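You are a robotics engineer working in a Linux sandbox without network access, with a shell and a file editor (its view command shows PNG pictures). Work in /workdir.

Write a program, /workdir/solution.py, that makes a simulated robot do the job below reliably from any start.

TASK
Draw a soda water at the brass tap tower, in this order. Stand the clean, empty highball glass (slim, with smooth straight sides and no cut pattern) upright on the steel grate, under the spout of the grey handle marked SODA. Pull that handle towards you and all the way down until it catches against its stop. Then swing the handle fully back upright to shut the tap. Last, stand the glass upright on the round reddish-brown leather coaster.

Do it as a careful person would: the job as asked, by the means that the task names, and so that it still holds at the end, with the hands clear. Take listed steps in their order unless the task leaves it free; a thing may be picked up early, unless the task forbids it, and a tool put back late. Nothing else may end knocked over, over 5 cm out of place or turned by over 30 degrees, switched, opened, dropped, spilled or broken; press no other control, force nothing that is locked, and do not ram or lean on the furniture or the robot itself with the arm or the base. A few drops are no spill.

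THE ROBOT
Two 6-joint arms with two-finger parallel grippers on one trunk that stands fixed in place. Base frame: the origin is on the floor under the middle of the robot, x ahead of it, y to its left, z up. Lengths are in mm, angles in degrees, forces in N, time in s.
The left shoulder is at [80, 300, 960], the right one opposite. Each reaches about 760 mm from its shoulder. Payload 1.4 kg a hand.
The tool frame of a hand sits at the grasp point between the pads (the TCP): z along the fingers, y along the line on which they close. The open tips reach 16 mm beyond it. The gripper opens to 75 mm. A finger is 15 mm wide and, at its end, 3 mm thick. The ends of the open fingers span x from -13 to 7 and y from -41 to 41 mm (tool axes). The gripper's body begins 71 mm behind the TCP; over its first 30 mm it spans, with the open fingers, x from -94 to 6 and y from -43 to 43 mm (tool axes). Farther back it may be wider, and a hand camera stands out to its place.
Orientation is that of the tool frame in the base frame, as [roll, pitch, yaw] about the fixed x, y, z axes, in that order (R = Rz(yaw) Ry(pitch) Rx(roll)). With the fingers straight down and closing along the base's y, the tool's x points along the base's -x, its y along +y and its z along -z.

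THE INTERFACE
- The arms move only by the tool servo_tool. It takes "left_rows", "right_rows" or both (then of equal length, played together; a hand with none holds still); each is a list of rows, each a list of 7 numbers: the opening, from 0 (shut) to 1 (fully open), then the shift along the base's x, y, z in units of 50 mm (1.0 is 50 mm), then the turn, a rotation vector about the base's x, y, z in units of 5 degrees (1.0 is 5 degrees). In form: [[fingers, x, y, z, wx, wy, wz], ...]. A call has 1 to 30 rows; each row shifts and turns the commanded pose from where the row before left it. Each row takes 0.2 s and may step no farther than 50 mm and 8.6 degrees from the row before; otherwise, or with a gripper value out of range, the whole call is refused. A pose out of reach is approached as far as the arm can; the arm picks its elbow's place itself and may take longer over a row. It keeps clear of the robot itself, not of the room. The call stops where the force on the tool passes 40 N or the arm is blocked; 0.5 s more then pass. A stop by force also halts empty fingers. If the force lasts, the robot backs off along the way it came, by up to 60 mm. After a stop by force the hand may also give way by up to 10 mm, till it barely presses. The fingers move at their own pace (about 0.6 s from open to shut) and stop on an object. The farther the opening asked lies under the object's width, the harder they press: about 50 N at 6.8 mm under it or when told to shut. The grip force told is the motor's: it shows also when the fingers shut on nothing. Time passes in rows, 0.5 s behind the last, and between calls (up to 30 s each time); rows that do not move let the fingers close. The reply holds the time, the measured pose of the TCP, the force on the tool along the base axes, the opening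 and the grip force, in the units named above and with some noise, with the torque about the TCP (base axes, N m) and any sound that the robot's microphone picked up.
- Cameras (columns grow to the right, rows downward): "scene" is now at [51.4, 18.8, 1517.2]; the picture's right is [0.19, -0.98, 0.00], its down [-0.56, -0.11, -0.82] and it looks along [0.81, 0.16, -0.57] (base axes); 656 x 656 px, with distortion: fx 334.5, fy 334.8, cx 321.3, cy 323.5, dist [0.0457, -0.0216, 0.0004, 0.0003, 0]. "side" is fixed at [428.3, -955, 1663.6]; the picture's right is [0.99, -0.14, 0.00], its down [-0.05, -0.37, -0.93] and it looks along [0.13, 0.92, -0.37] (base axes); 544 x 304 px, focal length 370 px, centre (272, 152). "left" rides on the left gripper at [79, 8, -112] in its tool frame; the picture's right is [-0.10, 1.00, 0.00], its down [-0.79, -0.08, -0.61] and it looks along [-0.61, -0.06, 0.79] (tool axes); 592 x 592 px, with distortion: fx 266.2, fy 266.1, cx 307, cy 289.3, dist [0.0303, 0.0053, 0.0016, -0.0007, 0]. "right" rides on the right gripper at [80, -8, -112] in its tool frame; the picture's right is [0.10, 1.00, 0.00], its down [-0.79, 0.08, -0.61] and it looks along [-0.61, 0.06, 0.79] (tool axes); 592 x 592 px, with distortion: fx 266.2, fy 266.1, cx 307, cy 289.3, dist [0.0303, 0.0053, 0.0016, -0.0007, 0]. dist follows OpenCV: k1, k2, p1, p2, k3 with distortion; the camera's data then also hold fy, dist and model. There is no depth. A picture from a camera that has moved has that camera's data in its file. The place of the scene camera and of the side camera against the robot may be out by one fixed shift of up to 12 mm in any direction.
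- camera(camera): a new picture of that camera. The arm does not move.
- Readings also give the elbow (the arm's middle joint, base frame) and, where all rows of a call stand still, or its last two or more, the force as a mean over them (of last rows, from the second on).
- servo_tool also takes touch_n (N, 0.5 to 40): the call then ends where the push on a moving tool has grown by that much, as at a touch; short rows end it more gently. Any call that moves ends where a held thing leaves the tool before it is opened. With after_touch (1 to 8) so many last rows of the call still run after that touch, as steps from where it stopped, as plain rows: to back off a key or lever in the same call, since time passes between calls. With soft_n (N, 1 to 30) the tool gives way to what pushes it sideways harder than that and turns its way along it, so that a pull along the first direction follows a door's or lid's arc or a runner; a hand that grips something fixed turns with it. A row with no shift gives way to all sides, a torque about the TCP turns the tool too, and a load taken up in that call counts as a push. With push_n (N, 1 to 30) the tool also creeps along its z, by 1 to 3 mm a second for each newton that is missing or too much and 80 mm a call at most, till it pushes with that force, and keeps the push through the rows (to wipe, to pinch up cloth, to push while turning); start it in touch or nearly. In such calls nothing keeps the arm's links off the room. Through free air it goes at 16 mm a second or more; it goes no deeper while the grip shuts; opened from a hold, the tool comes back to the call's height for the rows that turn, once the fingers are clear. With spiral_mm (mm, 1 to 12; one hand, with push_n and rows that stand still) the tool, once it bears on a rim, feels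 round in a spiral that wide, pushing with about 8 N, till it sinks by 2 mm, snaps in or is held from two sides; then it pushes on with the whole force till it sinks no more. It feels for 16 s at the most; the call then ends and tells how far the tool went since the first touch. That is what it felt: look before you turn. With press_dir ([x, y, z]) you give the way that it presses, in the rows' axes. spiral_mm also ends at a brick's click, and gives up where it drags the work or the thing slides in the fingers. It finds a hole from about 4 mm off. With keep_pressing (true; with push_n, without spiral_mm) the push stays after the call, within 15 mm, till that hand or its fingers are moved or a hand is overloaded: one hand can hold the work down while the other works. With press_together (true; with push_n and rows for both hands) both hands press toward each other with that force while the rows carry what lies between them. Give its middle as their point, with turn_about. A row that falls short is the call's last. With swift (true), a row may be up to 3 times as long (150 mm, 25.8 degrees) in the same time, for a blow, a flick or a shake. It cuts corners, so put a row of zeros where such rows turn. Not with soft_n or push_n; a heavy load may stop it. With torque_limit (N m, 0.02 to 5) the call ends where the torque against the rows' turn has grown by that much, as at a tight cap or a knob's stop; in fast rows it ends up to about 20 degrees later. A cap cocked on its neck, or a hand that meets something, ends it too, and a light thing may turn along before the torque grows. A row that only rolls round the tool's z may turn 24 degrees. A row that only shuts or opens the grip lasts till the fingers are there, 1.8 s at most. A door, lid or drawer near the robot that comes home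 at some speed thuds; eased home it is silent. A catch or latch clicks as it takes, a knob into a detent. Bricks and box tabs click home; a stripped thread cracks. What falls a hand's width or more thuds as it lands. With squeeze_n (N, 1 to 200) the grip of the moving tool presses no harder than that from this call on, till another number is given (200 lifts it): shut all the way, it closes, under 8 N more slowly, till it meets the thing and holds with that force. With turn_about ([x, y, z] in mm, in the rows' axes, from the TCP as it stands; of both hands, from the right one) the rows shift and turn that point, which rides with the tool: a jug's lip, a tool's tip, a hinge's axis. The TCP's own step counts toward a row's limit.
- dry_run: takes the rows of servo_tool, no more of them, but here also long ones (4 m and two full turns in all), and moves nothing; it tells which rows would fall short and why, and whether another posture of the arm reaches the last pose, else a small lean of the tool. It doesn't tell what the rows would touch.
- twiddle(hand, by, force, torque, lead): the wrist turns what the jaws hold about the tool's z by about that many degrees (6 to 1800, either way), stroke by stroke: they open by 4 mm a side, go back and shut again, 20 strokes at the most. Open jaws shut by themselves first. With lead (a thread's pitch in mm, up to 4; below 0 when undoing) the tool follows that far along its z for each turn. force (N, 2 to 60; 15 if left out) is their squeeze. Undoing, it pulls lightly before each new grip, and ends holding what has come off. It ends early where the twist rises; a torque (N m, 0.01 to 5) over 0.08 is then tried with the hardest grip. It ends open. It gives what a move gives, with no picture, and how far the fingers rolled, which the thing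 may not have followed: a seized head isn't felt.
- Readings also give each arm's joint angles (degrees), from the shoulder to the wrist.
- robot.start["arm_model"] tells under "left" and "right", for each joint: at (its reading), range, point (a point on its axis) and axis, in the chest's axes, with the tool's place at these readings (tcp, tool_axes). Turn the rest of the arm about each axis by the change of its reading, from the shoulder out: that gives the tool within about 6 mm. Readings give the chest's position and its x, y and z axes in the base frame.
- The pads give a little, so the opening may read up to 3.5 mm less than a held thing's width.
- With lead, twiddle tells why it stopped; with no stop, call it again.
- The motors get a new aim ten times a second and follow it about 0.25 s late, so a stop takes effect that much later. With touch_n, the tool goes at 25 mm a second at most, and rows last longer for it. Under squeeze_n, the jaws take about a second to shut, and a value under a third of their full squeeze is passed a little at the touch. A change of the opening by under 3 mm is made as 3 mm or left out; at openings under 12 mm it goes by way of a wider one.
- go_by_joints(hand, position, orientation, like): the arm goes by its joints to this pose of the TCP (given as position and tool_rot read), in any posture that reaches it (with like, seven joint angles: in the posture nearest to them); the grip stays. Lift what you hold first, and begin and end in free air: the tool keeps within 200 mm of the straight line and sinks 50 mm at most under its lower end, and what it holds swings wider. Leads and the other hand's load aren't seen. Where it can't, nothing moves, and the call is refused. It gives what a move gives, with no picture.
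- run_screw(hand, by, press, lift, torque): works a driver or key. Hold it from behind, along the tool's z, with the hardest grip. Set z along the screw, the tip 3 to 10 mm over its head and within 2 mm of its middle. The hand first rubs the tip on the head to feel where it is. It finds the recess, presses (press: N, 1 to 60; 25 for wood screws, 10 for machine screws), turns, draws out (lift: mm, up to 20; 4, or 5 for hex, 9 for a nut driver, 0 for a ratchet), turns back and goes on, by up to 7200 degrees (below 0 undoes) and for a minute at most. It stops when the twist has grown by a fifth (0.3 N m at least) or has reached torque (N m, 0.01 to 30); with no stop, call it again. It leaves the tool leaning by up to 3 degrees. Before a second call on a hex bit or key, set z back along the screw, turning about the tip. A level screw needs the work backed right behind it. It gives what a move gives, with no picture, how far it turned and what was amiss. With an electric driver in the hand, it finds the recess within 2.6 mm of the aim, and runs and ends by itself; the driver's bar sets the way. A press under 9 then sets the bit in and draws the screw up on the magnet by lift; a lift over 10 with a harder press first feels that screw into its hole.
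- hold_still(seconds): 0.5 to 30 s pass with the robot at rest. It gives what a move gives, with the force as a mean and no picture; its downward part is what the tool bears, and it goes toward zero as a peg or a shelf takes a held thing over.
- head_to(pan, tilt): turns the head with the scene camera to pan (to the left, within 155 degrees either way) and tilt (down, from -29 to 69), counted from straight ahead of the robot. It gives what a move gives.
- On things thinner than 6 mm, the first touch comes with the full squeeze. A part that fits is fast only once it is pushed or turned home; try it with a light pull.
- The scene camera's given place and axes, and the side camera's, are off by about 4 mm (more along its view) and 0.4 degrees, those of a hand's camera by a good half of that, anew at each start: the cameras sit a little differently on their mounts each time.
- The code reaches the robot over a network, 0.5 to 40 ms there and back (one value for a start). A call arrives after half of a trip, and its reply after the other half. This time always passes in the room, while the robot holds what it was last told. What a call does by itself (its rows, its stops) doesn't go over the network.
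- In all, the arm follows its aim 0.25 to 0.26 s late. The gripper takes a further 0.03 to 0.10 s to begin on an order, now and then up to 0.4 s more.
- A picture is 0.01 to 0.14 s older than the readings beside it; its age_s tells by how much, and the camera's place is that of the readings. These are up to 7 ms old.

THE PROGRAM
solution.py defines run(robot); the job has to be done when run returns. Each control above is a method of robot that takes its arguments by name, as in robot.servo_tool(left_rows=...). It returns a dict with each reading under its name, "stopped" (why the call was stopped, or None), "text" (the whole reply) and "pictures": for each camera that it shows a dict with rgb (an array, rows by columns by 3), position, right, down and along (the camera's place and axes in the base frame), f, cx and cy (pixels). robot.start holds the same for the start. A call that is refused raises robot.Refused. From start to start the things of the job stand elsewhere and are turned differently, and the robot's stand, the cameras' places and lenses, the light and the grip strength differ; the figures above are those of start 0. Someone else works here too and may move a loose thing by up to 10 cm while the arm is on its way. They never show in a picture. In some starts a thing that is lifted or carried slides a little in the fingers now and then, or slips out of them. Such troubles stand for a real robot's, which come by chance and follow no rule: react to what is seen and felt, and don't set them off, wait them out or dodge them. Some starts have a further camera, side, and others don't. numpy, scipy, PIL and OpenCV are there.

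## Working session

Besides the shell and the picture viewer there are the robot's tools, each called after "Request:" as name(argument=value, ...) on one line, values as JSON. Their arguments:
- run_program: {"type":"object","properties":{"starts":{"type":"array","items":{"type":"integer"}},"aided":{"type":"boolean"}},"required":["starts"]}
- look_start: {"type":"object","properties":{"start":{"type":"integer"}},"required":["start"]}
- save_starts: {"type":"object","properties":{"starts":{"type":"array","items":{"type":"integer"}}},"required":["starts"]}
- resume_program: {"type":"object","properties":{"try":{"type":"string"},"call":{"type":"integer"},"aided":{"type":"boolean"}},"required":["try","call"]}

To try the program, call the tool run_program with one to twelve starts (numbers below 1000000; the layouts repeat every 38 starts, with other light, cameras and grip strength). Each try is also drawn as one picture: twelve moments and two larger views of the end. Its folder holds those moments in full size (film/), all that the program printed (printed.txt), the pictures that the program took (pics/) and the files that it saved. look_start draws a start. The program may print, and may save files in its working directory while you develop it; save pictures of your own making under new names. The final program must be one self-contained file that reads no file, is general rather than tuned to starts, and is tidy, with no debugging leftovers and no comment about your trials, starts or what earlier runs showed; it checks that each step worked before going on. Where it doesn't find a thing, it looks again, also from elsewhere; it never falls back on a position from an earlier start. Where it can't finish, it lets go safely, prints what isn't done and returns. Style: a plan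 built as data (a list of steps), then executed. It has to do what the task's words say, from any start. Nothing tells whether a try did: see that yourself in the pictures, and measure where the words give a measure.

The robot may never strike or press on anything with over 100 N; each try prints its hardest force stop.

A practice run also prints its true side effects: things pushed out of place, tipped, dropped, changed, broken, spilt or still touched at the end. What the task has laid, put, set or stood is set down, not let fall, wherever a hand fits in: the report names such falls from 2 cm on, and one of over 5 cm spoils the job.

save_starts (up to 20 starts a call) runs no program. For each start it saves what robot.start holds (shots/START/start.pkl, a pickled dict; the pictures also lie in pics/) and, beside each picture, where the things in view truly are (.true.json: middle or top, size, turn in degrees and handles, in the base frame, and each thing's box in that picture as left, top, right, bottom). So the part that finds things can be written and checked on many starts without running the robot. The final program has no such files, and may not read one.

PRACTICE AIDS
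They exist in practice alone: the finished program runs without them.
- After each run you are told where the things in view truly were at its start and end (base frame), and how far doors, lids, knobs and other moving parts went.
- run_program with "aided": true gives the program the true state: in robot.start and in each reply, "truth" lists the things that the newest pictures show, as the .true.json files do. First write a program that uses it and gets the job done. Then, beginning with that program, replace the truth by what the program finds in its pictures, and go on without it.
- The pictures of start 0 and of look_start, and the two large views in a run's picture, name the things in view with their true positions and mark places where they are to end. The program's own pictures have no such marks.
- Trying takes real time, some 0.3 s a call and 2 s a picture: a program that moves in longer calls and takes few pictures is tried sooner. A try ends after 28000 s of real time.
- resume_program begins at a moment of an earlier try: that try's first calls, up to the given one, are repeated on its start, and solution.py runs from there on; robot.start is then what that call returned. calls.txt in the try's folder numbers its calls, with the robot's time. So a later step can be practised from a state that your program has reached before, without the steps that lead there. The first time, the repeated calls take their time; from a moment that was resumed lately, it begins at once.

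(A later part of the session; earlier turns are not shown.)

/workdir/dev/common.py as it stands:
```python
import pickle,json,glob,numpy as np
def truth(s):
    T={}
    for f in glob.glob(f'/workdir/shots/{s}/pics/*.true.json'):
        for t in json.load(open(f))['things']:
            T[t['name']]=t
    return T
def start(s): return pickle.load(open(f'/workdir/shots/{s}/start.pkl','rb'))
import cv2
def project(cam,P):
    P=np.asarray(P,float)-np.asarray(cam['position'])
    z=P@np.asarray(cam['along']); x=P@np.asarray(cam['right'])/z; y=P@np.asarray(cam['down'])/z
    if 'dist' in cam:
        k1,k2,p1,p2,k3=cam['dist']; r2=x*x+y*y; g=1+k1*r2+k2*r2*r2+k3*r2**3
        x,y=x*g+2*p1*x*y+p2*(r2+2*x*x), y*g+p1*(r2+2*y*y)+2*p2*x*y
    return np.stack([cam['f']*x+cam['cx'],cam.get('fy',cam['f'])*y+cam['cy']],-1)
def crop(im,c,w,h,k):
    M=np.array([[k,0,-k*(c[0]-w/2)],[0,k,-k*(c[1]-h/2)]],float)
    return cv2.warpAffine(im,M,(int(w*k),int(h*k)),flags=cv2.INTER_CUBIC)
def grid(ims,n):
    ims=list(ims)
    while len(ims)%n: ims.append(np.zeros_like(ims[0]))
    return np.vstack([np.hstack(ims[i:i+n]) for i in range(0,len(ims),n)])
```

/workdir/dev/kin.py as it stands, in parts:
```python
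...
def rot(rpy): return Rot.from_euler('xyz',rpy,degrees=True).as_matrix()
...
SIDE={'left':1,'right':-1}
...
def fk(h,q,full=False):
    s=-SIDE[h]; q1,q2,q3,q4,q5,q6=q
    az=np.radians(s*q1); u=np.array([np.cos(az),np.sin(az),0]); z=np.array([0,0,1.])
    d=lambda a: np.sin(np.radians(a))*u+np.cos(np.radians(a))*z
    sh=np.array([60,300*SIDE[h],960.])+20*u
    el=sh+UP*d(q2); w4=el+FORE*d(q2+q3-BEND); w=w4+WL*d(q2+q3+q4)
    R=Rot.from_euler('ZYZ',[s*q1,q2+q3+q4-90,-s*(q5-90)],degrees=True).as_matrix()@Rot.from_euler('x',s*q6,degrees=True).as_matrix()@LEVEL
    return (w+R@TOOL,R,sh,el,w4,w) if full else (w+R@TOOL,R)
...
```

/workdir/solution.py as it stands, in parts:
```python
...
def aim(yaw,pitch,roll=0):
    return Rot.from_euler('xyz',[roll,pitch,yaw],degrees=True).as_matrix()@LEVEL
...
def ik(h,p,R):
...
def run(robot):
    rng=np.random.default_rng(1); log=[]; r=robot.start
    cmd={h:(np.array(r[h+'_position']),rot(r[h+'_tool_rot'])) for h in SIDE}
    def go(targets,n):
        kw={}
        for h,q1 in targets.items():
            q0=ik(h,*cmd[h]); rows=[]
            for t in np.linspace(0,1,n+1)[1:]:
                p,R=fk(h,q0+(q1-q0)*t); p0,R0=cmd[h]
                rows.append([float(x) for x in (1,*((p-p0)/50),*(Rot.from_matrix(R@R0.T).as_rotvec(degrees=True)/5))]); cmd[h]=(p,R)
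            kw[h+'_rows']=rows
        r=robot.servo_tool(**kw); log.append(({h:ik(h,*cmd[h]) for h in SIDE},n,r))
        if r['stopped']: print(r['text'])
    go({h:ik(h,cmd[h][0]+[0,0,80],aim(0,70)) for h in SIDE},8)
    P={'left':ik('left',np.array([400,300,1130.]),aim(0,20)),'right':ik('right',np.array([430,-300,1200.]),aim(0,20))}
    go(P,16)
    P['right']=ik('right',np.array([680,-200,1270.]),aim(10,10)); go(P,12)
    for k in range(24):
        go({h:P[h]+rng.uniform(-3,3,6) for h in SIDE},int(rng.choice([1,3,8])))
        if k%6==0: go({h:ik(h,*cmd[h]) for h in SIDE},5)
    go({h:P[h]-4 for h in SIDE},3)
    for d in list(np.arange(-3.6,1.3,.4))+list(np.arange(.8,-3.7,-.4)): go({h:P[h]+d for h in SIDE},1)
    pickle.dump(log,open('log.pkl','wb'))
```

Request:
run_program(starts=[1,0,39], aided=true)

```text
start 1: the program crashed; ended at 5 s after 2 calls; force stops 0; side effects: none; picture: runs/007_start1/film.png
truly, at the start (base frame, mm): highball glass middle [523.0, -56.0, 1023.0], turned 114.0 degrees; soda tap stand top [560.0, 170.0, 962.0], turned -90.0 degrees; soda tap middle [630.0, 170.0, 1324.0], turned to 0.0 degrees (shut 0.0, open 40.0); coaster middle [696.0, -107.0, 952.0], turned 117.0 degrees; glass washer power switch middle [395.0, -500.0, 854.0], turned to 36.0 degrees (shut 0.0, open 36.0); napkin bundle middle [568.0, -587.0, 1040.0], turned 70.0 degrees; soda bottle middle [220.0, 620.0, 900.0], turned 90.0 degrees; water glass middle [600.0, -599.0, 1003.0], turned 90.0 degrees; rinser star middle [510.0, 630.0, 975.0], slid to -0.0 (shut 0.0, open 8.0); whisky bottle middle [540.0, -754.0, 1077.0], turned 78.0 degrees; tonic tap middle [630.0, 300.0, 1324.0], turned to 0.0 degrees (shut 0.0, open 40.0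); glass washer wash key middle [404.0, -830.0, 855.0], slid to -0.0 (shut 0.0, open 3.0)
truly, at the end (base frame, mm): highball glass middle [523.0, -56.0, 1023.0], turned 114.0 degrees; soda tap stand top [560.0, 170.0, 962.0], turned -90.0 degrees; soda tap middle [630.0, 170.0, 1324.0], turned to 0.0 degrees (shut 0.0, open 40.0); coaster middle [696.0, -107.0, 952.0], turned 117.0 degrees; used shot glass middle [684.0, -344.0, 980.0], turned 127.0 degrees; napkin bundle middle [568.0, -587.0, 1040.0], turned 70.0 degrees; used rocks glass middle [696.0, -411.0, 994.0], turned 114.0 degrees; glass washer power switch middle [395.0, -500.0, 854.0], turned to 36.0 degrees (shut 0.0, open 36.0); tonic tap middle [630.0, 300.0, 1324.0], turned to 0.0 degrees (shut 0.0, open 40.0); rinser star middle [510.0, 630.0, 975.0], slid to -0.0 (shut 0.0, open 8.0); pale ale tap middle [630.0, 430.0, 1324.0], turned to 0.0 degrees (shut 0.0, open 40.0); water glass middle [600.0, -599.0, 1003.0], turned 90.0 degrees; used cut glass middle [774.0, -370.0, 1038.0], turned 171.0 degrees; soda bottle middle [220.0, 620.0, 900.0], turned 90.0 degrees; used straw middle [732.0, -609.0, 1075.0], turned 90.0 degrees
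truly, parts that move: soda tap turns from 0 (shut) to 40 (open) degrees: 0 at the start, 0 to 0 on the way, 0 at the end; glass washer power switch turns from 0 (shut) to 36 (open) degrees: 36 at the start, 36 to 36 on the way, 36 at the end; rinser star slides from 0 (shut) to 8 (open) mm: -0 at the start, -0 to -0 on the way, -0 at the end; tonic tap turns from 0 (shut) to 40 (open) degrees: 0 at the start, 0 to 0 on the way, 0 at the end; glass washer wash key slides from 0 (shut) to 3 (open) mm: -0 at the start, -0 to -0 on the way, -0 at the end; pale ale tap turns from 0 (shut) to 40 (open) degrees: 0 at the start, 0 to 0 on the way, 0 at the end
Traceback (most recent call last):
  File "solution.py", line 73, in run
    P['right']=ik('right',np.array([680,-200,1270.]),aim(10,10)); go(P,12)
                                                                  ~~^^^^^^
  File "solution.py", line 65, in go
    p,R=fk(h,q0+(q1-q0)*t); p0,R0=cmd[h]
                 ~~^~~
TypeError: unsupported operand type(s) for -: 'NoneType' and 'float'

start 0: the program crashed; ended at 5 s after 2 calls; force stops 0; side effects: none; picture: runs/007_start0/film.png
truly, at the start (base frame, mm): highball glass middle [694.0, 139.0, 1023.0], turned -174.0 degrees; soda tap stand top [560.0, 270.0, 962.0], turned -90.0 degrees; soda tap middle [630.0, 270.0, 1324.0], turned to 0.0 degrees (shut 0.0, open 40.0); coaster middle [708.0, -89.0, 952.0], turned -118.0 degrees; glass washer power switch middle [395.0, -400.0, 854.0], turned to 36.0 degrees (shut 0.0, open 36.0); napkin bundle middle [568.0, -487.0, 1040.0], turned 70.0 degrees; whisky bottle middle [540.0, -654.0, 1077.0], turned 78.0 degrees; glass washer wash key middle [404.0, -730.0, 855.0], slid to -0.0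 (shut 0.0, open 3.0); water glass middle [600.0, -499.0, 1003.0], turned 90.0 degrees; tab marker middle [445.0, -798.0, 970.0], turned 90.0 degrees; glass washer drain key middle [404.0, -810.0, 855.0], slid to -0.0 (shut 0.0, open 3.0); whisky bottle middle [547.0, -755.0, 1076.0], turned 80.0 degrees; tonic tap middle [630.0, 400.0, 1324.0], turned to 0.0 degrees (shut 0.0, open 40.0)
truly, at the end (base frame, mm): highball glass middle [694.0, 139.0, 1023.0], turned -174.0 degrees; soda tap stand top [560.0, 270.0, 962.0], turned -90.0 degrees; soda tap middle [630.0, 270.0, 1324.0], turned to 0.0 degrees (shut 0.0, open 40.0); coaster middle [708.0, -89.0, 952.0], turned -118.0 degrees; napkin bundle middle [568.0, -487.0, 1040.0], turned 70.0 degrees; water glass middle [600.0, -499.0, 1003.0], turned 90.0 degrees; glass washer power switch middle [395.0, -400.0, 854.0], turned to 36.0 degrees (shut 0.0, open 36.0); used shot glass middle [684.0, -244.0, 980.0], turned 127.0 degrees; used rocks glass middle [696.0, -311.0, 994.0], turned 114.0 degrees; tonic tap middle [630.0, 400.0, 1324.0], turned to 0.0 degrees (shut 0.0, open 40.0); used cut glass middle [774.0, -270.0, 1038.0], turned 171.0 degrees; used straw middle [732.0, -509.0, 1075.0], turned 90.0 degrees; used tall glass middle [750.0, -522.0, 1030.0], turned 107.0 degrees; used straw middle [798.0, -474.0, 1074.0], turned 95.0 degrees; spent garnish middle [763.0, -539.0, 1065.0], turned 93.0 degrees; pale ale tap middle [630.0, 530.0, 1324.0], turned to 0.0 degrees (shut 0.0, open 40.0)
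truly, parts that move: soda tap turns from 0 (shut) to 40 (open) degrees: 0 at the start, 0 to 0 on the way, 0 at the end; glass washer power switch turns from 0 (shut) to 36 (open) degrees: 36 at the start, 36 to 36 on the way, 36 at the end; glass washer wash key slides from 0 (shut) to 3 (open) mm: -0 at the start, -0 to -0 on the way, -0 at the end; glass washer drain key slides from 0 (shut) to 3 (open) mm: -0 at the start, -0 to -0 on the way, -0 at the end; tonic tap turns from 0 (shut) to 40 (open) degrees: 0 at the start, 0 to 0 on the way, 0 at the end; pale ale tap turns from 0 (shut) to 40 (open) degrees: 0 at the start, 0 to 0 on the way, 0 at the end
Traceback (most recent call last):
  File "solution.py", line 73, in run
    P['right']=ik('right',np.array([680,-200,1270.]),aim(10,10)); go(P,12)
                                                                  ~~^^^^^^
  File "solution.py", line 65, in go
    p,R=fk(h,q0+(q1-q0)*t); p0,R0=cmd[h]
                 ~~^~~
TypeError: unsupported operand type(s) for -: 'NoneType' and 'float'

start 39: the program crashed; ended at 5 s after 2 calls; force stops 0; side effects: none; picture: runs/007_start39/film.png
truly, at the start (base frame, mm): highball glass middle [523.0, -56.0, 1023.0], turned 114.0 degrees; soda tap stand top [560.0, 170.0, 962.0], turned -90.0 degrees; soda tap middle [630.0, 170.0, 1324.0], turned to 0.0 degrees (shut 0.0, open 40.0); coaster middle [696.0, -107.0, 952.0], turned 117.0 degrees; glass washer power switch middle [395.0, -500.0, 854.0], turned to 36.0 degrees (shut 0.0, open 36.0); napkin bundle middle [568.0, -587.0, 1040.0], turned 70.0 degrees; soda bottle middle [220.0, 620.0, 900.0], turned 90.0 degrees; water glass middle [600.0, -599.0, 1003.0], turned 90.0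 degrees; rinser star middle [510.0, 630.0, 975.0], slid to -0.0 (shut 0.0, open 8.0); whisky bottle middle [540.0, -754.0, 1077.0], turned 78.0 degrees; tonic tap middle [630.0, 300.0, 1324.0], turned to 0.0 degrees (shut 0.0, open 40.0); glass washer wash key middle [404.0, -830.0, 855.0], slid to -0.0 (shut 0.0, open 3.0)
truly, at the end (base frame, mm): highball glass middle [523.0, -56.0, 1023.0], turned 114.0 degrees; soda tap stand top [560.0, 170.0, 962.0], turned -90.0 degrees; soda tap middle [630.0, 170.0, 1324.0], turned to 0.0 degrees (shut 0.0, open 40.0); coaster middle [696.0, -107.0, 952.0], turned 117.0 degrees; used shot glass middle [684.0, -344.0, 980.0], turned 127.0 degrees; napkin bundle middle [568.0, -587.0, 1040.0], turned 70.0 degrees; used rocks glass middle [696.0, -411.0, 994.0], turned 114.0 degrees; glass washer power switch middle [395.0, -500.0, 854.0], turned to 36.0 degrees (shut 0.0, open 36.0); tonic tap middle [630.0, 300.0, 1324.0], turned to 0.0 degrees (shut 0.0, open 40.0); rinser star middle [510.0, 630.0, 975.0], slid to -0.0 (shut 0.0, open 8.0); pale ale tap middle [630.0, 430.0, 1324.0], turned to 0.0 degrees (shut 0.0, open 40.0); water glass middle [600.0, -599.0, 1003.0], turned 90.0 degrees; used cut glass middle [774.0, -370.0, 1038.0], turned 171.0 degrees; soda bottle middle [220.0, 620.0, 900.0], turned 90.0 degrees; used straw middle [732.0, -609.0, 1075.0], turned 90.0 degrees
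truly, parts that move: soda tap turns from 0 (shut) to 40 (open) degrees: 0 at the start, 0 to 0 on the way, 0 at the end; glass washer power switch turns from 0 (shut) to 36 (open) degrees: 36 at the start, 36 to 36 on the way, 36 at the end; rinser star slides from 0 (shut) to 8 (open) mm: -0 at the start, -0 to -0 on the way, -0 at the end; tonic tap turns from 0 (shut) to 40 (open) degrees: 0 at the start, 0 to 0 on the way, 0 at the end; glass washer wash key slides from 0 (shut) to 3 (open) mm: -0 at the start, -0 to -0 on the way, -0 at the end; pale ale tap turns from 0 (shut) to 40 (open) degrees: 0 at the start, 0 to 0 on the way, 0 at the end
Traceback (most recent call last):
  File "solution.py", line 73, in run
    P['right']=ik('right',np.array([680,-200,1270.]),aim(10,10)); go(P,12)
                                                                  ~~^^^^^^
  File "solution.py", line 65, in go
    p,R=fk(h,q0+(q1-q0)*t); p0,R0=cmd[h]
                 ~~^~~
TypeError: unsupported operand type(s) for -: 'NoneType' and 'float'
```

```bash
cd /workdir && sed -i 's/\[680,-200,1270.\]),aim(10,10)/[660,-170,1230.]),aim(12,5)/' solution.py && python -c "
from solution import *
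print(ik('right',np.array([660,-170,1230.]),aim(12,5)), ik('left',np.array([400,300,1130.]),aim(0,20)))"
```

```text
[1.23056350e+01 2.91935311e+01 5.01272447e+01 1.56792950e+01
 9.03044720e+01 2.66381003e-02] [ -0.         -30.51917755 119.07810686  21.4410707   90.
  -0.        ]
```

Request:
run_program(starts=[1,0], aided=true)

```text
start 1: the program crashed; ended at 22 s after 13 calls; force stops 0; side effects: none; picture: runs/008_start1/film.png
truly, at the start (base frame, mm): highball glass middle [523.0, -56.0, 1023.0], turned 114.0 degrees; soda tap stand top [560.0, 170.0, 962.0], turned -90.0 degrees; soda tap middle [630.0, 170.0, 1324.0], turned to 0.0 degrees (shut 0.0, open 40.0); coaster middle [696.0, -107.0, 952.0], turned 117.0 degrees; glass washer power switch middle [395.0, -500.0, 854.0], turned to 36.0 degrees (shut 0.0, open 36.0); napkin bundle middle [568.0, -587.0, 1040.0], turned 70.0 degrees; soda bottle middle [220.0, 620.0, 900.0], turned 90.0 degrees; water glass middle [600.0, -599.0, 1003.0], turned 90.0 degrees; rinser star middle [510.0, 630.0, 975.0], slid to -0.0 (shut 0.0, open 8.0); whisky bottle middle [540.0, -754.0, 1077.0], turned 78.0 degrees; tonic tap middle [630.0, 300.0, 1324.0], turned to 0.0 degrees (shut 0.0, open 40.0); glass washer wash key middle [404.0, -830.0, 855.0], slid to -0.0 (shut 0.0, open 3.0)
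truly, at the end (base frame, mm): highball glass middle [523.0, -56.0, 1023.0], turned 114.0 degrees; soda tap stand top [560.0, 170.0, 962.0], turned -90.0 degrees; soda tap middle [630.0, 170.0, 1324.0], turned to 0.0 degrees (shut 0.0, open 40.0); coaster middle [696.0, -107.0, 952.0], turned 117.0 degrees; used shot glass middle [684.0, -344.0, 980.0], turned 127.0 degrees; used cut glass middle [774.0, -370.0, 1038.0], turned 171.0 degrees; used rocks glass middle [696.0, -411.0, 994.0], turned 114.0 degrees; rinser star middle [510.0, 630.0, 975.0], slid to -0.0 (shut 0.0, open 8.0); tonic tap middle [630.0, 300.0, 1324.0], turned to 0.0 degrees (shut 0.0, open 40.0); pale ale tap middle [630.0, 430.0, 1324.0], turned to 0.0 degrees (shut 0.0, open 40.0); soda bottle middle [220.0, 620.0, 900.0], turned 90.0 degrees; spent garnish middle [812.0, -546.0, 1053.0], turned -165.0 degrees; used tulip glass middle [797.0, -554.0, 1022.0], turned 165.0 degrees; used straw middle [798.0, -574.0, 1074.0], turned 95.0 degrees; napkin bundle middle [568.0, -587.0, 1040.0], turned 70.0 degrees; used straw middle [732.0, -609.0, 1075.0], turned 90.0 degrees
truly, parts that move: soda tap turns from 0 (shut) to 40 (open) degrees: 0 at the start, 0 to 0 on the way, 0 at the end; glass washer power switch turns from 0 (shut) to 36 (open) degrees: 36 at the start, 36 to 36 on the way, 36 at the end; rinser star slides from 0 (shut) to 8 (open) mm: -0 at the start, -0 to -0 on the way, -0 at the end; tonic tap turns from 0 (shut) to 40 (open) degrees: 0 at the start, 0 to 0 on the way, 0 at the end; glass washer wash key slides from 0 (shut) to 3 (open) mm: -0 at the start, -0 to -0 on the way, -0 at the end; pale ale tap turns from 0 (shut) to 40 (open) degrees: 0 at the start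, 0 to 0 on the way, 0 at the end
Traceback (most recent call last):
  File "solution.py", line 75, in run
    go({h:P[h]+rng.uniform(-3,3,6) for h in SIDE},int(rng.choice([1,3,8])))
    ~~^^^^^^^^^^^^^^^^^^^^^^^^^^^^^^^^^^^^^^^^^^^^^^^^^^^^^^^^^^^^^^^^^^^^^
  File "solution.py", line 68, in go
    r=robot.servo_tool(**kw); log.append(({h:ik(h,*cmd[h]) for h in SIDE},n,r))
Refused: row 1 steps farther than a row can; nothing moved

start 0: the program crashed; ended at 21 s after 13 calls; force stops 0; side effects: none; picture: runs/008_start0/film.png
truly, at the start (base frame, mm): highball glass middle [694.0, 139.0, 1023.0], turned -174.0 degrees; soda tap stand top [560.0, 270.0, 962.0], turned -90.0 degrees; soda tap middle [630.0, 270.0, 1324.0], turned to 0.0 degrees (shut 0.0, open 40.0); coaster middle [708.0, -89.0, 952.0], turned -118.0 degrees; glass washer power switch middle [395.0, -400.0, 854.0], turned to 36.0 degrees (shut 0.0, open 36.0); napkin bundle middle [568.0, -487.0, 1040.0], turned 70.0 degrees; whisky bottle middle [540.0, -654.0, 1077.0], turned 78.0 degrees; glass washer wash key middle [404.0, -730.0, 855.0], slid to -0.0 (shut 0.0, open 3.0); water glass middle [600.0, -499.0, 1003.0], turned 90.0 degrees; tab marker middle [445.0, -798.0, 970.0], turned 90.0 degrees; glass washer drain key middle [404.0, -810.0, 855.0], slid to -0.0 (shut 0.0, open 3.0); whisky bottle middle [547.0, -755.0, 1076.0], turned 80.0 degrees; tonic tap middle [630.0, 400.0, 1324.0], turned to 0.0 degrees (shut 0.0, open 40.0)
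truly, at the end (base frame, mm): highball glass middle [694.0, 139.0, 1023.0], turned -174.0 degrees; soda tap stand top [560.0, 270.0, 962.0], turned -90.0 degrees; soda tap middle [630.0, 270.0, 1324.0], turned to 0.0 degrees (shut 0.0, open 40.0); coaster middle [708.0, -89.0, 952.0], turned -118.0 degrees; used shot glass middle [684.0, -244.0, 980.0], turned 127.0 degrees; used cut glass middle [774.0, -270.0, 1038.0], turned 171.0 degrees; used rocks glass middle [696.0, -311.0, 994.0], turned 114.0 degrees; spent garnish middle [812.0, -446.0, 1053.0], turned -165.0 degrees; used straw middle [798.0, -474.0, 1074.0], turned 95.0 degrees; used tulip glass middle [797.0, -454.0, 1022.0], turned 165.0 degrees; paper cup middle [876.0, -399.0, 1005.0], turned 90.0 degrees; used straw middle [732.0, -509.0, 1075.0], turned 90.0 degrees; tonic tap middle [630.0, 400.0, 1324.0], turned to 0.0 degrees (shut 0.0, open 40.0); used tall glass middle [750.0, -522.0, 1030.0], turned 107.0 degrees; spent garnish middle [763.0, -539.0, 1065.0], turned 93.0 degrees; pale ale tap middle [630.0, 530.0, 1324.0], turned to 0.0 degrees (shut 0.0, open 40.0)
truly, parts that move: soda tap turns from 0 (shut) to 40 (open) degrees: 0 at the start, 0 to 0 on the way, 0 at the end; glass washer power switch turns from 0 (shut) to 36 (open) degrees: 36 at the start, 36 to 36 on the way, 36 at the end; glass washer wash key slides from 0 (shut) to 3 (open) mm: -0 at the start, -0 to -0 on the way, -0 at the end; glass washer drain key slides from 0 (shut) to 3 (open) mm: -0 at the start, -0 to -0 on the way, -0 at the end; tonic tap turns from 0 (shut) to 40 (open) degrees: 0 at the start, 0 to 0 on the way, 0 at the end; pale ale tap turns from 0 (shut) to 40 (open) degrees: 0 at the start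, 0 to 0 on the way, 0 at the end
Traceback (most recent call last):
  File "solution.py", line 75, in run
    go({h:P[h]+rng.uniform(-3,3,6) for h in SIDE},int(rng.choice([1,3,8])))
    ~~^^^^^^^^^^^^^^^^^^^^^^^^^^^^^^^^^^^^^^^^^^^^^^^^^^^^^^^^^^^^^^^^^^^^^
  File "solution.py", line 68, in go
    r=robot.servo_tool(**kw); log.append(({h:ik(h,*cmd[h]) for h in SIDE},n,r))
Refused: row 1 steps farther than a row can; nothing moved
```

```bash
cd /workdir && sed -i 's/rng.choice(\[1,3,8\])/rng.choice([3,4,10])/; s/go({h:P\[h\]-4 for h in SIDE},3)/go({h:P[h]-4 for h in SIDE},6)/' solution.py && tail -8 solution.py
```

```text
    go(P,16)
    P['right']=ik('right',np.array([660,-170,1230.]),aim(12,5)); go(P,12)
    for k in range(24):
        go({h:P[h]+rng.uniform(-3,3,6) for h in SIDE},int(rng.choice([3,4,10])))
        if k%6==0: go({h:ik(h,*cmd[h]) for h in SIDE},5)
    go({h:P[h]-4 for h in SIDE},6)
    for d in list(np.arange(-3.6,1.3,.4))+list(np.arange(.8,-3.7,-.4)): go({h:P[h]+d for h in SIDE},1)
    pickle.dump(log,open('log.pkl','wb'))
```

Request:
run_program(starts=[1,0], aided=true)

```text
start 1: the program ran to its end; ended at 74 s after 57 calls; force stops 0; side effects: none; picture: runs/009_start1/film.png
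truly, at the start (base frame, mm): highball glass middle [523.0, -56.0, 1023.0], turned 114.0 degrees; soda tap stand top [560.0, 170.0, 962.0], turned -90.0 degrees; soda tap middle [630.0, 170.0, 1324.0], turned to 0.0 degrees (shut 0.0, open 40.0); coaster middle [696.0, -107.0, 952.0], turned 117.0 degrees; glass washer power switch middle [395.0, -500.0, 854.0], turned to 36.0 degrees (shut 0.0, open 36.0); napkin bundle middle [568.0, -587.0, 1040.0], turned 70.0 degrees; soda bottle middle [220.0, 620.0, 900.0], turned 90.0 degrees; water glass middle [600.0, -599.0, 1003.0], turned 90.0 degrees; rinser star middle [510.0, 630.0, 975.0], slid to -0.0 (shut 0.0, open 8.0); whisky bottle middle [540.0, -754.0, 1077.0], turned 78.0 degrees; tonic tap middle [630.0, 300.0, 1324.0], turned to 0.0 degrees (shut 0.0, open 40.0); glass washer wash key middle [404.0, -830.0, 855.0], slid to -0.0 (shut 0.0, open 3.0)
truly, at the end (base frame, mm): highball glass middle [523.0, -56.0, 1023.0], turned 114.0 degrees; soda tap stand top [560.0, 170.0, 962.0], turned -90.0 degrees; soda tap middle [630.0, 170.0, 1324.0], turned to 0.0 degrees (shut 0.0, open 40.0); coaster middle [696.0, -107.0, 952.0], turned 117.0 degrees; used shot glass middle [684.0, -344.0, 980.0], turned 127.0 degrees; used cut glass middle [774.0, -370.0, 1038.0], turned 171.0 degrees; tonic tap middle [630.0, 300.0, 1324.0], turned to 0.0 degrees (shut 0.0, open 40.0); pale ale tap middle [630.0, 430.0, 1324.0], turned to 0.0 degrees (shut 0.0, open 40.0); used rocks glass middle [696.0, -411.0, 994.0], turned 114.0 degrees; rinser star middle [510.0, 630.0, 975.0], slid to -0.0 (shut 0.0, open 8.0); spent garnish middle [812.0, -546.0, 1053.0], turned -165.0 degrees; napkin bundle middle [568.0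, -587.0, 1040.0], turned 70.0 degrees; soda bottle middle [220.0, 620.0, 900.0], turned 90.0 degrees; used straw middle [798.0, -574.0, 1074.0], turned 95.0 degrees; paper cup middle [876.0, -499.0, 1005.0], turned 90.0 degrees; used tulip glass middle [797.0, -554.0, 1022.0], turned 165.0 degrees
truly, parts that move: soda tap turns from 0 (shut) to 40 (open) degrees: 0 at the start, 0 to 0 on the way, 0 at the end; glass washer power switch turns from 0 (shut) to 36 (open) degrees: 36 at the start, 36 to 36 on the way, 36 at the end; rinser star slides from 0 (shut) to 8 (open) mm: -0 at the start, -0 to -0 on the way, -0 at the end; tonic tap turns from 0 (shut) to 40 (open) degrees: 0 at the start, 0 to 0 on the way, 0 at the end; glass washer wash key slides from 0 (shut) to 3 (open) mm: -0 at the start, -0 to -0 on the way, -0 at the end; pale ale tap turns from 0 (shut) to 40 (open) degrees: 0 at the start, 0 to 0 on the way, 0 at the end

start 0: the program ran to its end; ended at 74 s after 57 calls; force stops 0; side effects: none; picture: runs/009_start0/film.png
truly, at the start (base frame, mm): highball glass middle [694.0, 139.0, 1023.0], turned -174.0 degrees; soda tap stand top [560.0, 270.0, 962.0], turned -90.0 degrees; soda tap middle [630.0, 270.0, 1324.0], turned to 0.0 degrees (shut 0.0, open 40.0); coaster middle [708.0, -89.0, 952.0], turned -118.0 degrees; glass washer power switch middle [395.0, -400.0, 854.0], turned to 36.0 degrees (shut 0.0, open 36.0); napkin bundle middle [568.0, -487.0, 1040.0], turned 70.0 degrees; whisky bottle middle [540.0, -654.0, 1077.0], turned 78.0 degrees; glass washer wash key middle [404.0, -730.0, 855.0], slid to -0.0 (shut 0.0, open 3.0); water glass middle [600.0, -499.0, 1003.0], turned 90.0 degrees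; tab marker middle [445.0, -798.0, 970.0], turned 90.0 degrees; glass washer drain key middle [404.0, -810.0, 855.0], slid to -0.0 (shut 0.0, open 3.0); whisky bottle middle [547.0, -755.0, 1076.0], turned 80.0 degrees; tonic tap middle [630.0, 400.0, 1324.0], turned to 0.0 degrees (shut 0.0, open 40.0)
truly, at the end (base frame, mm): highball glass middle [694.0, 139.0, 1023.0], turned -174.0 degrees; soda tap stand top [560.0, 270.0, 962.0], turned -90.0 degrees; soda tap middle [630.0, 270.0, 1324.0], turned to 0.0 degrees (shut 0.0, open 40.0); coaster middle [708.0, -89.0, 952.0], turned -118.0 degrees; used cut glass middle [774.0, -270.0, 1038.0], turned 171.0 degrees; used shot glass middle [684.0, -244.0, 980.0], turned 127.0 degrees; used rocks glass middle [696.0, -311.0, 994.0], turned 114.0 degrees; tonic tap middle [630.0, 400.0, 1324.0], turned to 0.0 degrees (shut 0.0, open 40.0); spent garnish middle [812.0, -446.0, 1053.0], turned -165.0 degrees; used tulip glass middle [797.0, -454.0, 1022.0], turned 165.0 degrees; pale ale tap middle [630.0, 530.0, 1324.0], turned to 0.0 degrees (shut 0.0, open 40.0); paper cup middle [876.0, -399.0, 1005.0], turned 90.0 degrees; water glass middle [600.0, -499.0, 1003.0], turned 90.0 degrees; used tall glass middle [750.0, -522.0, 1030.0], turned 107.0 degrees
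truly, parts that move: soda tap turns from 0 (shut) to 40 (open) degrees: 0 at the start, 0 to 0 on the way, 0 at the end; glass washer power switch turns from 0 (shut) to 36 (open) degrees: 36 at the start, 36 to 36 on the way, 36 at the end; glass washer wash key slides from 0 (shut) to 3 (open) mm: -0 at the start, -0 to -0 on the way, -0 at the end; glass washer drain key slides from 0 (shut) to 3 (open) mm: -0 at the start, -0 to -0 on the way, -0 at the end; tonic tap turns from 0 (shut) to 40 (open) degrees: 0 at the start, 0 to 0 on the way, 0 at the end; pale ale tap turns from 0 (shut) to 40 (open) degrees: 0 at the start, 0 to 0 on the way, 0 at the end
```

```bash
cd /workdir/dev && cat > t_fric.py <<'EOF'
from kin import *
np.set_printoptions(precision=2,suppress=True,linewidth=200)
def jac(h,q):
    p,R=fk(h,q); J=[]
    for e in np.eye(6):
        p1,R1=fk(h,q+e*.01); J.append(np.r_[(p1-p)/1000,Rot.from_matrix(R1@R.T).as_rotvec()]/np.radians(.01))
    return np.array(J).T
for s in (1,0):
  L=pickle.load(open(f'../runs/009_start{s}/log.pkl','rb'))
  for h in SIDE:
    C=np.array([l[0][h] for l in L]); M=np.array([ik(h,np.array(l[2][h+'_position']),rot(l[2][h+'_tool_rot'])) for l in L]); N=np.array([l[1] for l in L])
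    tau=np.array([jac(h,m).T@np.r_[l[2][h+'_wrist_force'],l[2][h+'_torque']] for m,l in zip(M,L)])
    E=(C-M)[1:]; D=np.diff(M,axis=0); print(s,h)
    k=np.arange(len(E))
    for name,sel in (('big',(k>1)&(k<31)),('small',k>=31)):
        up=[E[sel&(D[:,j]>.25),j] for j in range(6)]; dn=[E[sel&(D[:,j]<-.25),j] for j in range(6)]
        print('  ',name,'up',np.array([u.mean() for u in up]),np.array([u.std() for u in up]),'dn',np.array([u.mean() for u in dn]),np.array([u.std() for u in dn]))
    K=[np.polyfit(np.radians(E[:,j]),tau[1:,j],1) for j in range(6)]
    print('   K',np.array(K)[:,0],'off',np.array(K)[:,1],'res deg',np.array([np.degrees(np.std(np.polyval(K[j],np.radians(E[:,j]))-tau[1:,j])/abs(K[j][0])) for j in range(6)]))
    if s==1 and h=='right':
        for i in range(0,16): print('     ',N[i+1],D[i],E[i])
EOF
python t_fric.py
```

```text
1 left
   big up [ 0.37 -8.26  2.13 -7.97  0.43  1.08] [0.3  0.64 0.38 0.74 0.92 0.49] dn [ 0.11 -8.05  1.56 -9.06  0.13  0.5 ] [0.49 0.88 0.38 0.52 0.62 0.39]
   small up [ 0.09 -7.53  2.07 -9.14 -0.44  0.95] [0.35 0.88 0.16 0.81 0.77 0.16] dn [ -0.36  -7.88   1.34 -10.22  -0.53   0.46] [0.39 0.94 0.26 0.18 0.8  0.17]
   K [-17.71   8.24 -79.33  -9.72   1.6   -5.47] off [-0.02  1.16  2.39 -1.52  0.02  0.07] res deg [0.98 4.21 0.68 3.6  5.69 0.58]
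1 right
   big up [  0.18 -12.65  15.89 -24.26  -0.16  -0.07] [0.2  1.41 3.04 1.39 0.8  0.51] dn [ -0.05 -11.02  19.97 -23.28  -0.2   -0.87] [0.29 1.85 2.77 1.3  0.94 0.59]
   small up [  0.2  -10.75  14.46 -23.15  -0.31   0.  ] [0.2  1.94 3.78 1.68 0.62 0.26] dn [ -0.33 -10.09  16.29 -22.67  -1.2   -0.48] [0.2  1.93 3.47 1.73 0.69 0.26]
   K [-10.97  -4.56   4.17  -7.18   0.14  -1.95] off [ 0.03 -0.59 -0.91 -2.65 -0.01 -0.02] res deg [ 1.82 15.45 23.59 13.03 39.43  1.7 ]
      16 [ 36.58 -10.78   3.16 -42.93   1.45  36.37] [  0.32  -8.83   2.37 -11.54  -0.38   0.01]
      12 [ 12.3   49.53 -59.24  -6.2   -0.09   0.46] [  0.33 -10.22  15.86 -22.74   0.01  -0.42]
      10 [ 1.81 -0.08  1.03 -2.55  1.01  0.57] [  0.48 -10.69  15.13 -23.03   0.52  -0.76]
      5 [ 0.    0.03 -0.08  0.05  0.    0.  ] [  0.48 -10.71  15.21 -23.07   0.52  -0.76]
      3 [-3.34  3.18 -5.37  3.53  0.47  2.52] [  0.43 -11.85  18.96 -23.85   1.42  -0.73]
      10 [-0.3   0.61  2.51  0.98  1.66 -4.3 ] [ -0.15 -13.22  19.42 -24.07  -0.62  -1.97]
      4 [ 3.86 -1.21 -0.09  0.47 -5.13  2.18] [  0.33 -12.69  17.92 -23.7   -0.11   0.53]
      10 [ 0.54  2.64 -0.79 -0.48  2.   -3.76] [ -0.12 -13.22  20.9  -24.91  -1.36  -0.58]
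      4 [ 0.21 -4.89  0.2   1.59 -0.15  2.85] [  0.32 -12.6   18.33 -23.97  -0.32   0.06]
      4 [-4.    4.28 -5.18  1.31 -2.58  0.82] [  0.02 -13.17  21.89 -25.66   0.1    0.66]
      5 [ 0.01 -0.34  0.66 -0.42  0.02 -0.04] [  0.01 -12.83  21.23 -25.24   0.08   0.7 ]
      3 [-0.01 -1.91  1.22 -1.4   1.47  0.22] [  0.12 -13.01  19.38 -25.03   0.51  -0.12]
      10 [ 1.87 -4.01 10.12 -5.5   0.9  -3.27] [ -0.06 -10.34  14.6  -21.88  -1.13  -0.76]
      3 [-0.3   4.31 -5.66  4.62  0.01  1.53] [ -0.29 -12.31  19.32 -23.59  -0.49  -0.04]
      4 [ 0.26  3.78 -2.64  1.56  1.4   1.47] [  0.18 -13.78  21.57 -24.76   0.48  -0.62]
      10 [-0.11  0.54 -7.13  2.75  0.17 -2.06] [ -0.14 -15.44  25.82 -27.65  -1.1   -1.24]
0 left
   big up [ 0.57 -8.29  2.17 -7.95  0.82  0.62] [0.24 0.51 0.44 0.62 1.02 0.49] dn [ 0.34 -7.98  1.75 -9.43  0.4  -0.03] [0.56 0.93 0.4  0.55 0.57 0.4 ]
   small up [ 0.43 -7.62  2.12 -9.17  0.07  0.59] [0.13 0.8  0.2  1.24 0.71 0.24] dn [-0.29 -7.9   1.31 -9.76 -0.61  0.16] [0.2  0.98 0.28 0.72 0.39 0.09]
   K [-15.57   9.12 -65.96 -10.94   1.38  -4.52] off [ 0.06  1.39  2.21 -1.71  0.01  0.03] res deg [1.17 3.78 0.85 3.07 6.74 0.89]
0 right
   big up [  0.2  -12.35  15.99 -23.92  -0.22  -0.06] [0.21 1.54 2.52 1.31 0.77 0.56] dn [ -0.01 -11.06  19.97 -23.19  -0.22  -0.82] [0.32 1.78 2.93 1.21 0.94 0.5 ]
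   small up [  0.09 -10.36  14.76 -22.91  -0.57   0.06] [0.24 2.38 3.59 1.72 0.58 0.3 ] dn [ -0.28  -9.79  15.91 -22.39  -1.15  -0.58] [0.3  2.27 4.05 1.45 0.64 0.22]
   K [-22.56   1.25   2.14  -6.59   1.08  -2.48] off [ 0.08  0.28 -0.73 -2.82 -0.   -0.02] res deg [ 1.15 51.52 44.16 13.69  6.24  1.31]
```

```bash
cd /workdir/dev && cat > t_fric2.py <<'EOF'
from kin import *
from t_fric import jac
EOF
python - <<'EOF'
from kin import *
np.set_printoptions(precision=1,suppress=True,linewidth=200)
L=pickle.load(open(f'../runs/009_start1/log.pkl','rb'))
print(L[0][2]['text'][:1500])
for l in L[:14]:
    o=[]
    for h in SIDE:
        p,R=fk(h,l[0][h]); pm,Rm=np.array(l[2][h+'_position']),rot(l[2][h+'_tool_rot'])
        o+=[p-pm,Rot.from_matrix(R@Rm.T).as_rotvec(degrees=True)]
    print(l[1],l[2]['time_s'],*o,l[0]['right'] if l[2]['time_s']<10 else '')
EOF
```

```text
time_s: 1.0
left_position: [308.2, 296.6, 1049.1]
left_tool_rot: [-179.6, 4.3, 179.5]
left_wrist_force: [3.4, 0.5, 1.4]
left_torque: [-0.03, 0.05, 0.03]
left_grip_width: 75.1
left_finger_force: 0.1
left_joint angles: [0.5, 2.5, 0.0, 85.6, 87.7, 89.6, 0.1]
left_elbow: [91.0, 299.8, 1224.0]
right_position: [237.8, -462.3, 1038.2]
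right_tool_rot: [-180.0, 1.8, 179.5]
right_wrist_force: [2.4, -1.6, 0.1]
right_torque: [-0.02, 0.04, 0.03]
right_grip_width: 75.1
right_finger_force: 0.1
right_joint angles: [-36.9, 0.7, 0.0, 90.3, 87.6, 88.9, -36.4]
right_elbow: [79.0, -314.0, 1224.0]
right hand out of reach, approached as far as the arm can: row 2 (row 2: joint 4 at its end (1 is at the shoulder); short by 12.0 mm and 2.0 degrees)
left joints allow a turn about the tool's z of: [120.0, -120.0]
right joints allow a turn about the tool's z of: [150.0, -70.0]
chest position: [-0.1, -0.1, 959.9]
chest axes: [[1.0, 0.0, 0.0], [0.0, 1.0, 0.0], [0.0, 0.0, 1.0]]
head pan, tilt: [2.5, 34.1]
8 1.0 [-2.9  0.9 64.1] [  0.3 -15.7   0.6] [-1.3 -0.5 76.3] [ -0.1 -18.2   0.5] [-45.3  -4.9  76.5  94.1  75.9 -43.5]
16 4.7 [-2.9  1.3 61. ] [ -0.1 -15.2   0.6] [-2.2  3.2 74.9] [  0.1 -18.    0.6] [  0.  -19.   95.9  33.1  90.    0. ]
12 7.7 [-2.9  0.8 61.1] [ -0.1 -15.3   0.5] [ 1.3  3.5 70.8] [  3.2 -16.8   0.4] [12.3 29.2 50.1 15.7 90.3  0. ]
10 10.2 [-1.7 -0.9 62.5] [ -0.7 -14.8   0.2] [-3.6  2.3 83.4] [  3.7 -18.2   0.1] 
5 11.8 [-1.7 -0.9 62.5] [ -0.7 -14.8   0.2] [-3.6  2.3 83.3] [  3.7 -18.2   0.1] 
3 12.9 [-2.7 -1.4 62. ] [ -0.6 -15.4  -0.1] [-0.5 -0.1 69.9] [  2.1 -16.6  -0.8] 
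10 15.5 [-0.9 -0.4 63. ] [ -0.3 -15.2   0.4] [-2.  -1.7 78.7] [  1.4 -17.8   1. ] 
4 16.8 [-5.4  0.6 56.6] [ -0.3 -14.2  -0.2] [-3.4  3.5 83.8] [  5.1 -17.8   0.3] 
10 19.3 [ 0.8 -1.6 65.2] [ -1.2 -15.4  -0.4] [-0.1  2.3 71. ] [  4.2 -16.7   1.4] 
4 20.7 [-0.3  0.5 63.1] [ -0.5 -15.5   1.3] [-4.6  3.3 80.2] [  4.8 -17.6   0.6] 
4 22.0 [-4.9  1.  55.7] [  1.2 -13.8   0.7] [ 1.6  0.7 68. ] [  3.8 -16.5  -0.3] 
5 23.6 [-4.7  1.1 56.4] [  1.2 -13.9   0.7] [ 1.7  0.7 67.8] [  3.8 -16.4  -0.3] 
3 24.7 [-1.3 -2.2 69.6] [ -0.1 -16.4  -0.3] [-4.  -1.1 83.4] [  3.3 -18.4  -0.4] 
10 27.2 [-3.3 -2.  55.3] [ -0.4 -13.8   0.1] [-2.3  1.6 77.2] [  3.4 -17.3   1.2] 
```

```bash
cd /workdir/dev && rm t_fric2.py && python - <<'EOF'
import re
s=open('t_fric.py').read()
s=s.replace("    tau=","""    PC=[fk(h,c) for c in C]; PM=[fk(h,m) for m in M]
    dp=np.mean([m[0]-c[0] for c,m in zip(PC,PM)][2:],0); dR=Rot.from_matrix([c[1].T@m[1] for c,m in zip(PC,PM)][2:]).mean().as_matrix()
    C=np.array([ik(h,p+dp,R@dR) for p,R in PC])
    tau=""")
s=s.replace("if s==1 and h=='right'","if s==1 and h=='left'")
open('t_fric.py','w').write(s+"print([k for k in L[0][2]])\n")
EOF
python t_fric.py
```

```text
1 left
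   big up [0.22 0.32 0.4  0.25 0.21 0.28] [0.19 0.11 0.2  0.22 0.27 0.13] dn [-0.17 -0.34 -0.36 -0.52 -0.18 -0.18] [0.17 0.2  0.24 0.18 0.32 0.08]
   small up [ 0.12  0.34  0.25  0.16 -0.06  0.22] [0.15 0.14 0.17 0.07 0.15 0.1 ] dn [-0.16 -0.31 -0.36 -0.17 -0.02 -0.31] [0.09 0.2  0.18 0.03 0.14 0.1 ]
   K [ -39.2   -35.56 -108.58  -12.08    1.07  -10.4 ] off [-0.05  0.02 -0.03 -0.04  0.02 -0.  ] res deg [0.41 0.93 0.44 2.97 8.57 0.26]
      16 [ -0.48 -24.09  31.09 -57.5   -0.06  -0.34] [-0.33 -0.33  0.52 -0.38  0.05 -0.29]
      12 [-0.08  0.07 -0.09  0.12  0.02  0.01] [-0.25 -0.41  0.61 -0.5   0.03 -0.3 ]
      10 [ 0.14  2.52 -1.28  1.56 -0.48 -0.8 ] [-0.15  0.26 -0.44  0.34 -0.32 -0.15]
      5 [0. 0. 0. 0. 0. 0.] [-0.15  0.26 -0.44  0.34 -0.32 -0.15]
      3 [ 1.38 -4.44  1.19 -3.09  0.27 -0.9 ] [ 0.31 -0.42  0.51 -0.51  0.43 -0.28]
      10 [-0.51  0.91 -0.48 -0.1   2.77  1.84] [-0.15  0.18 -0.24 -0.15 -0.04  0.27]
      4 [-0.76 -1.76  1.72  2.5  -0.87 -1.24] [-0.53 -0.28  0.79  0.28 -0.57 -0.32]
      10 [ 1.16  3.86 -1.74  0.48 -2.1  -1.5 ] [ 0.01  0.4  -0.73 -0.14 -0.24 -0.27]
      4 [-0.54  0.24 -0.42 -2.49  0.21  3.78] [-0.18  0.09 -0.02 -0.57  0.25  0.3 ]
      4 [-3.97  0.37  3.52  0.94  1.89 -0.01] [-0.29  0.27  0.45  0.47  0.12 -0.16]
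      5 [ 0.02  0.02  0.08 -0.    0.01  0.01] [-0.31  0.25  0.37  0.47  0.11 -0.17]
      3 [ 2.17 -2.89 -0.33 -1.7  -1.62 -4.08] [ 0.5  -0.61 -0.47 -0.3   0.61 -0.1 ]
      10 [1.45 0.48 0.25 1.12 1.92 1.78] [0.16 0.56 0.32 0.37 0.1  0.38]
      3 [ 0.3   0.59 -4.09  0.26 -2.75  1.04] [ 0.34  0.41 -0.17 -0.13 -0.07  0.52]
      4 [-1.45 -3.55  0.18 -0.15  0.17 -1.27] [-0.14 -0.37  0.57 -0.2   0.06 -0.17]
      10 [ 1.79  2.38 -0.24  0.61 -0.02 -1.22] [ 0.23  0.13 -0.18  0.1  -0.04 -0.03]
1 right
   big up [ 0.12  0.78 -0.16  0.43  0.2   0.31] [0.08 0.82 0.88 0.94 0.13 0.11] dn [-0.22 -0.4  -0.44 -0.15 -0.36 -0.4 ] [0.09 0.79 1.58 0.61 0.21 0.1 ]
   small up [ 0.25  0.32  0.05 -0.08  0.24  0.26] [0.03 0.43 0.84 0.66 0.05 0.06] dn [-0.14 -0.77  0.64 -0.28 -0.12 -0.33] [0.06 0.35 0.78 0.62 0.03 0.09]
   K [-32.1  -19.22   6.33  -3.17   2.05  -6.79] off [ 0.03  0.29  0.3   0.24 -0.01 -0.01] res deg [ 0.6   3.59 15.74 29.92  2.73  0.37]
0 left
   big up [0.13 0.26 0.34 0.35 0.27 0.29] [0.18 0.15 0.21 0.24 0.25 0.15] dn [-0.18 -0.24 -0.25 -0.51 -0.26 -0.26] [0.23 0.12 0.26 0.25 0.25 0.07]
   small up [ 0.11  0.29  0.28  0.02 -0.01  0.29] [0.15 0.19 0.26 0.12 0.09 0.19] dn [-0.24 -0.41 -0.4  -0.04 -0.14 -0.21] [0.1  0.15 0.14 0.04 0.09 0.13]
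   K [-34.53 -42.86 -92.78 -13.72  -4.45  -9.18] off [-0.04  0.12  0.08 -0.    0.02  0.  ] res deg [0.51 0.74 0.57 2.54 2.08 0.38]
0 right
   big up [0.16 0.85 0.09 0.31 0.2  0.27] [0.09 0.62 1.11 0.59 0.1  0.08] dn [-0.16 -0.53 -0.47 -0.08 -0.31 -0.36] [0.12 0.56 1.16 0.55 0.17 0.12]
   small up [ 0.11  0.42 -0.68 -0.05  0.04  0.34] [0.07 0.65 1.16 0.82 0.1  0.07] dn [-0.08 -0.52  0.37  0.14  0.06 -0.42] [0.13 0.41 1.12 0.77 0.13 0.09]
   K [-67.76 -11.83   4.44 -14.15   7.89  -7.54] off [ 0.08  0.06 -0.11 -0.17 -0.01 -0.  ] res deg [ 0.35  5.39 21.34  6.41  0.82  0.32]
['stopped', 'text', 'time_s', 'left_position', 'left_tool_rot', 'left_wrist_force', 'left_torque', 'left_grip_width', 'left_finger_force', 'left_joint angles', 'left_elbow', 'right_position', 'right_tool_rot', 'right_wrist_force', 'right_torque', 'right_grip_width', 'right_finger_force', 'right_joint angles', 'right_elbow', 'right hand out of reach, approached as far as the arm can', "left joints allow a turn about the tool's z of", "right joints allow a turn about the tool's z of", 'chest position', 'chest axes', 'head pan, tilt', 'truth', 'pictures']
```

```bash
cd /workdir
cd dev && python - <<'EOF'
from common import *
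import kin
np.set_printoptions(precision=1,suppress=True,linewidth=200)
ims=[]
for h,pts in (('left',{-37.5:[(236,259),(243,280),(237,425),(238,268),(179,384)],37.5:[(377,247),(375,275),(392,380),(380,260),(449,378)]}),('right',{-37.5:[(234,249),(237,275),(220,383),(163,380)],37.5:[(377,262),(370,285),(373,425),(438,386)]})):
    P=[];A=[];acc=0
    for s in range(38):
        S=start(s); c=S['pictures'][h]; R=kin.rot(S[h+'_tool_rot']); P.append((c['position']-S[h+'_position'])@R); A.append(R.T@np.array([c['right'],c['down'],c['along']]).T)
        if s<4: ims.append(crop(c['rgb'][...,::-1],(306,370),440,300,1.05))
        if s<3: print(c['f'],c['cx'],c['cy'])
    print(h,np.mean(P,0),np.std(P,0)); P=np.mean(P,0);A=np.mean(A,0)
    K=np.array([[c['f'],0,c['cx']-.5],[0,c['fy'],c['cy']-.5],[0,0,1]])
    for y,uv in pts.items():
        n=cv2.undistortPoints(np.array(uv,float)[:,None],K,c['dist'])[:,0]; r=np.c_[n,np.ones(len(n))]@A.T
        print(P+r*((y-P[1])/r[:,1:2]))
cv2.imwrite('m.png',grid(ims,4))
EOF
```

```text
266.2 307.0 289.3
266.2 307.0 289.3
266.2 307.0 289.3
left [  80.7    8.3 -112.8] [0.1 0.2 0.1]
[[  8.4 -37.5  12.5]
 [ -6.5 -37.5  13.4]
 [-45.8 -37.5 -50.8]
 [  3.3 -37.5  11.4]
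 [ 11.7 -37.5 -65.6]]
[[ 11.3  37.5   7.4]
 [ -6.   37.5   7.3]
 [-33.9  37.5 -39.3]
 [  8.5  37.5  -0.5]
 [ 19.7  37.5 -73.8]]
266.2 307.0 289.3
266.2 307.0 289.3
266.2 307.0 289.3
right [  78.7   -8.4 -112. ] [0.1 0.2 0.1]
[[ 10.9 -37.5   3.4]
 [ -6.1 -37.5   5.4]
 [-35.2 -37.5 -40.4]
 [ 17.9 -37.5 -73.7]]
[[  5.1  37.5  12.3]
 [-10.7  37.5  12.3]
 [-52.4  37.5 -47.8]
 [ 10.9  37.5 -66.3]]
```

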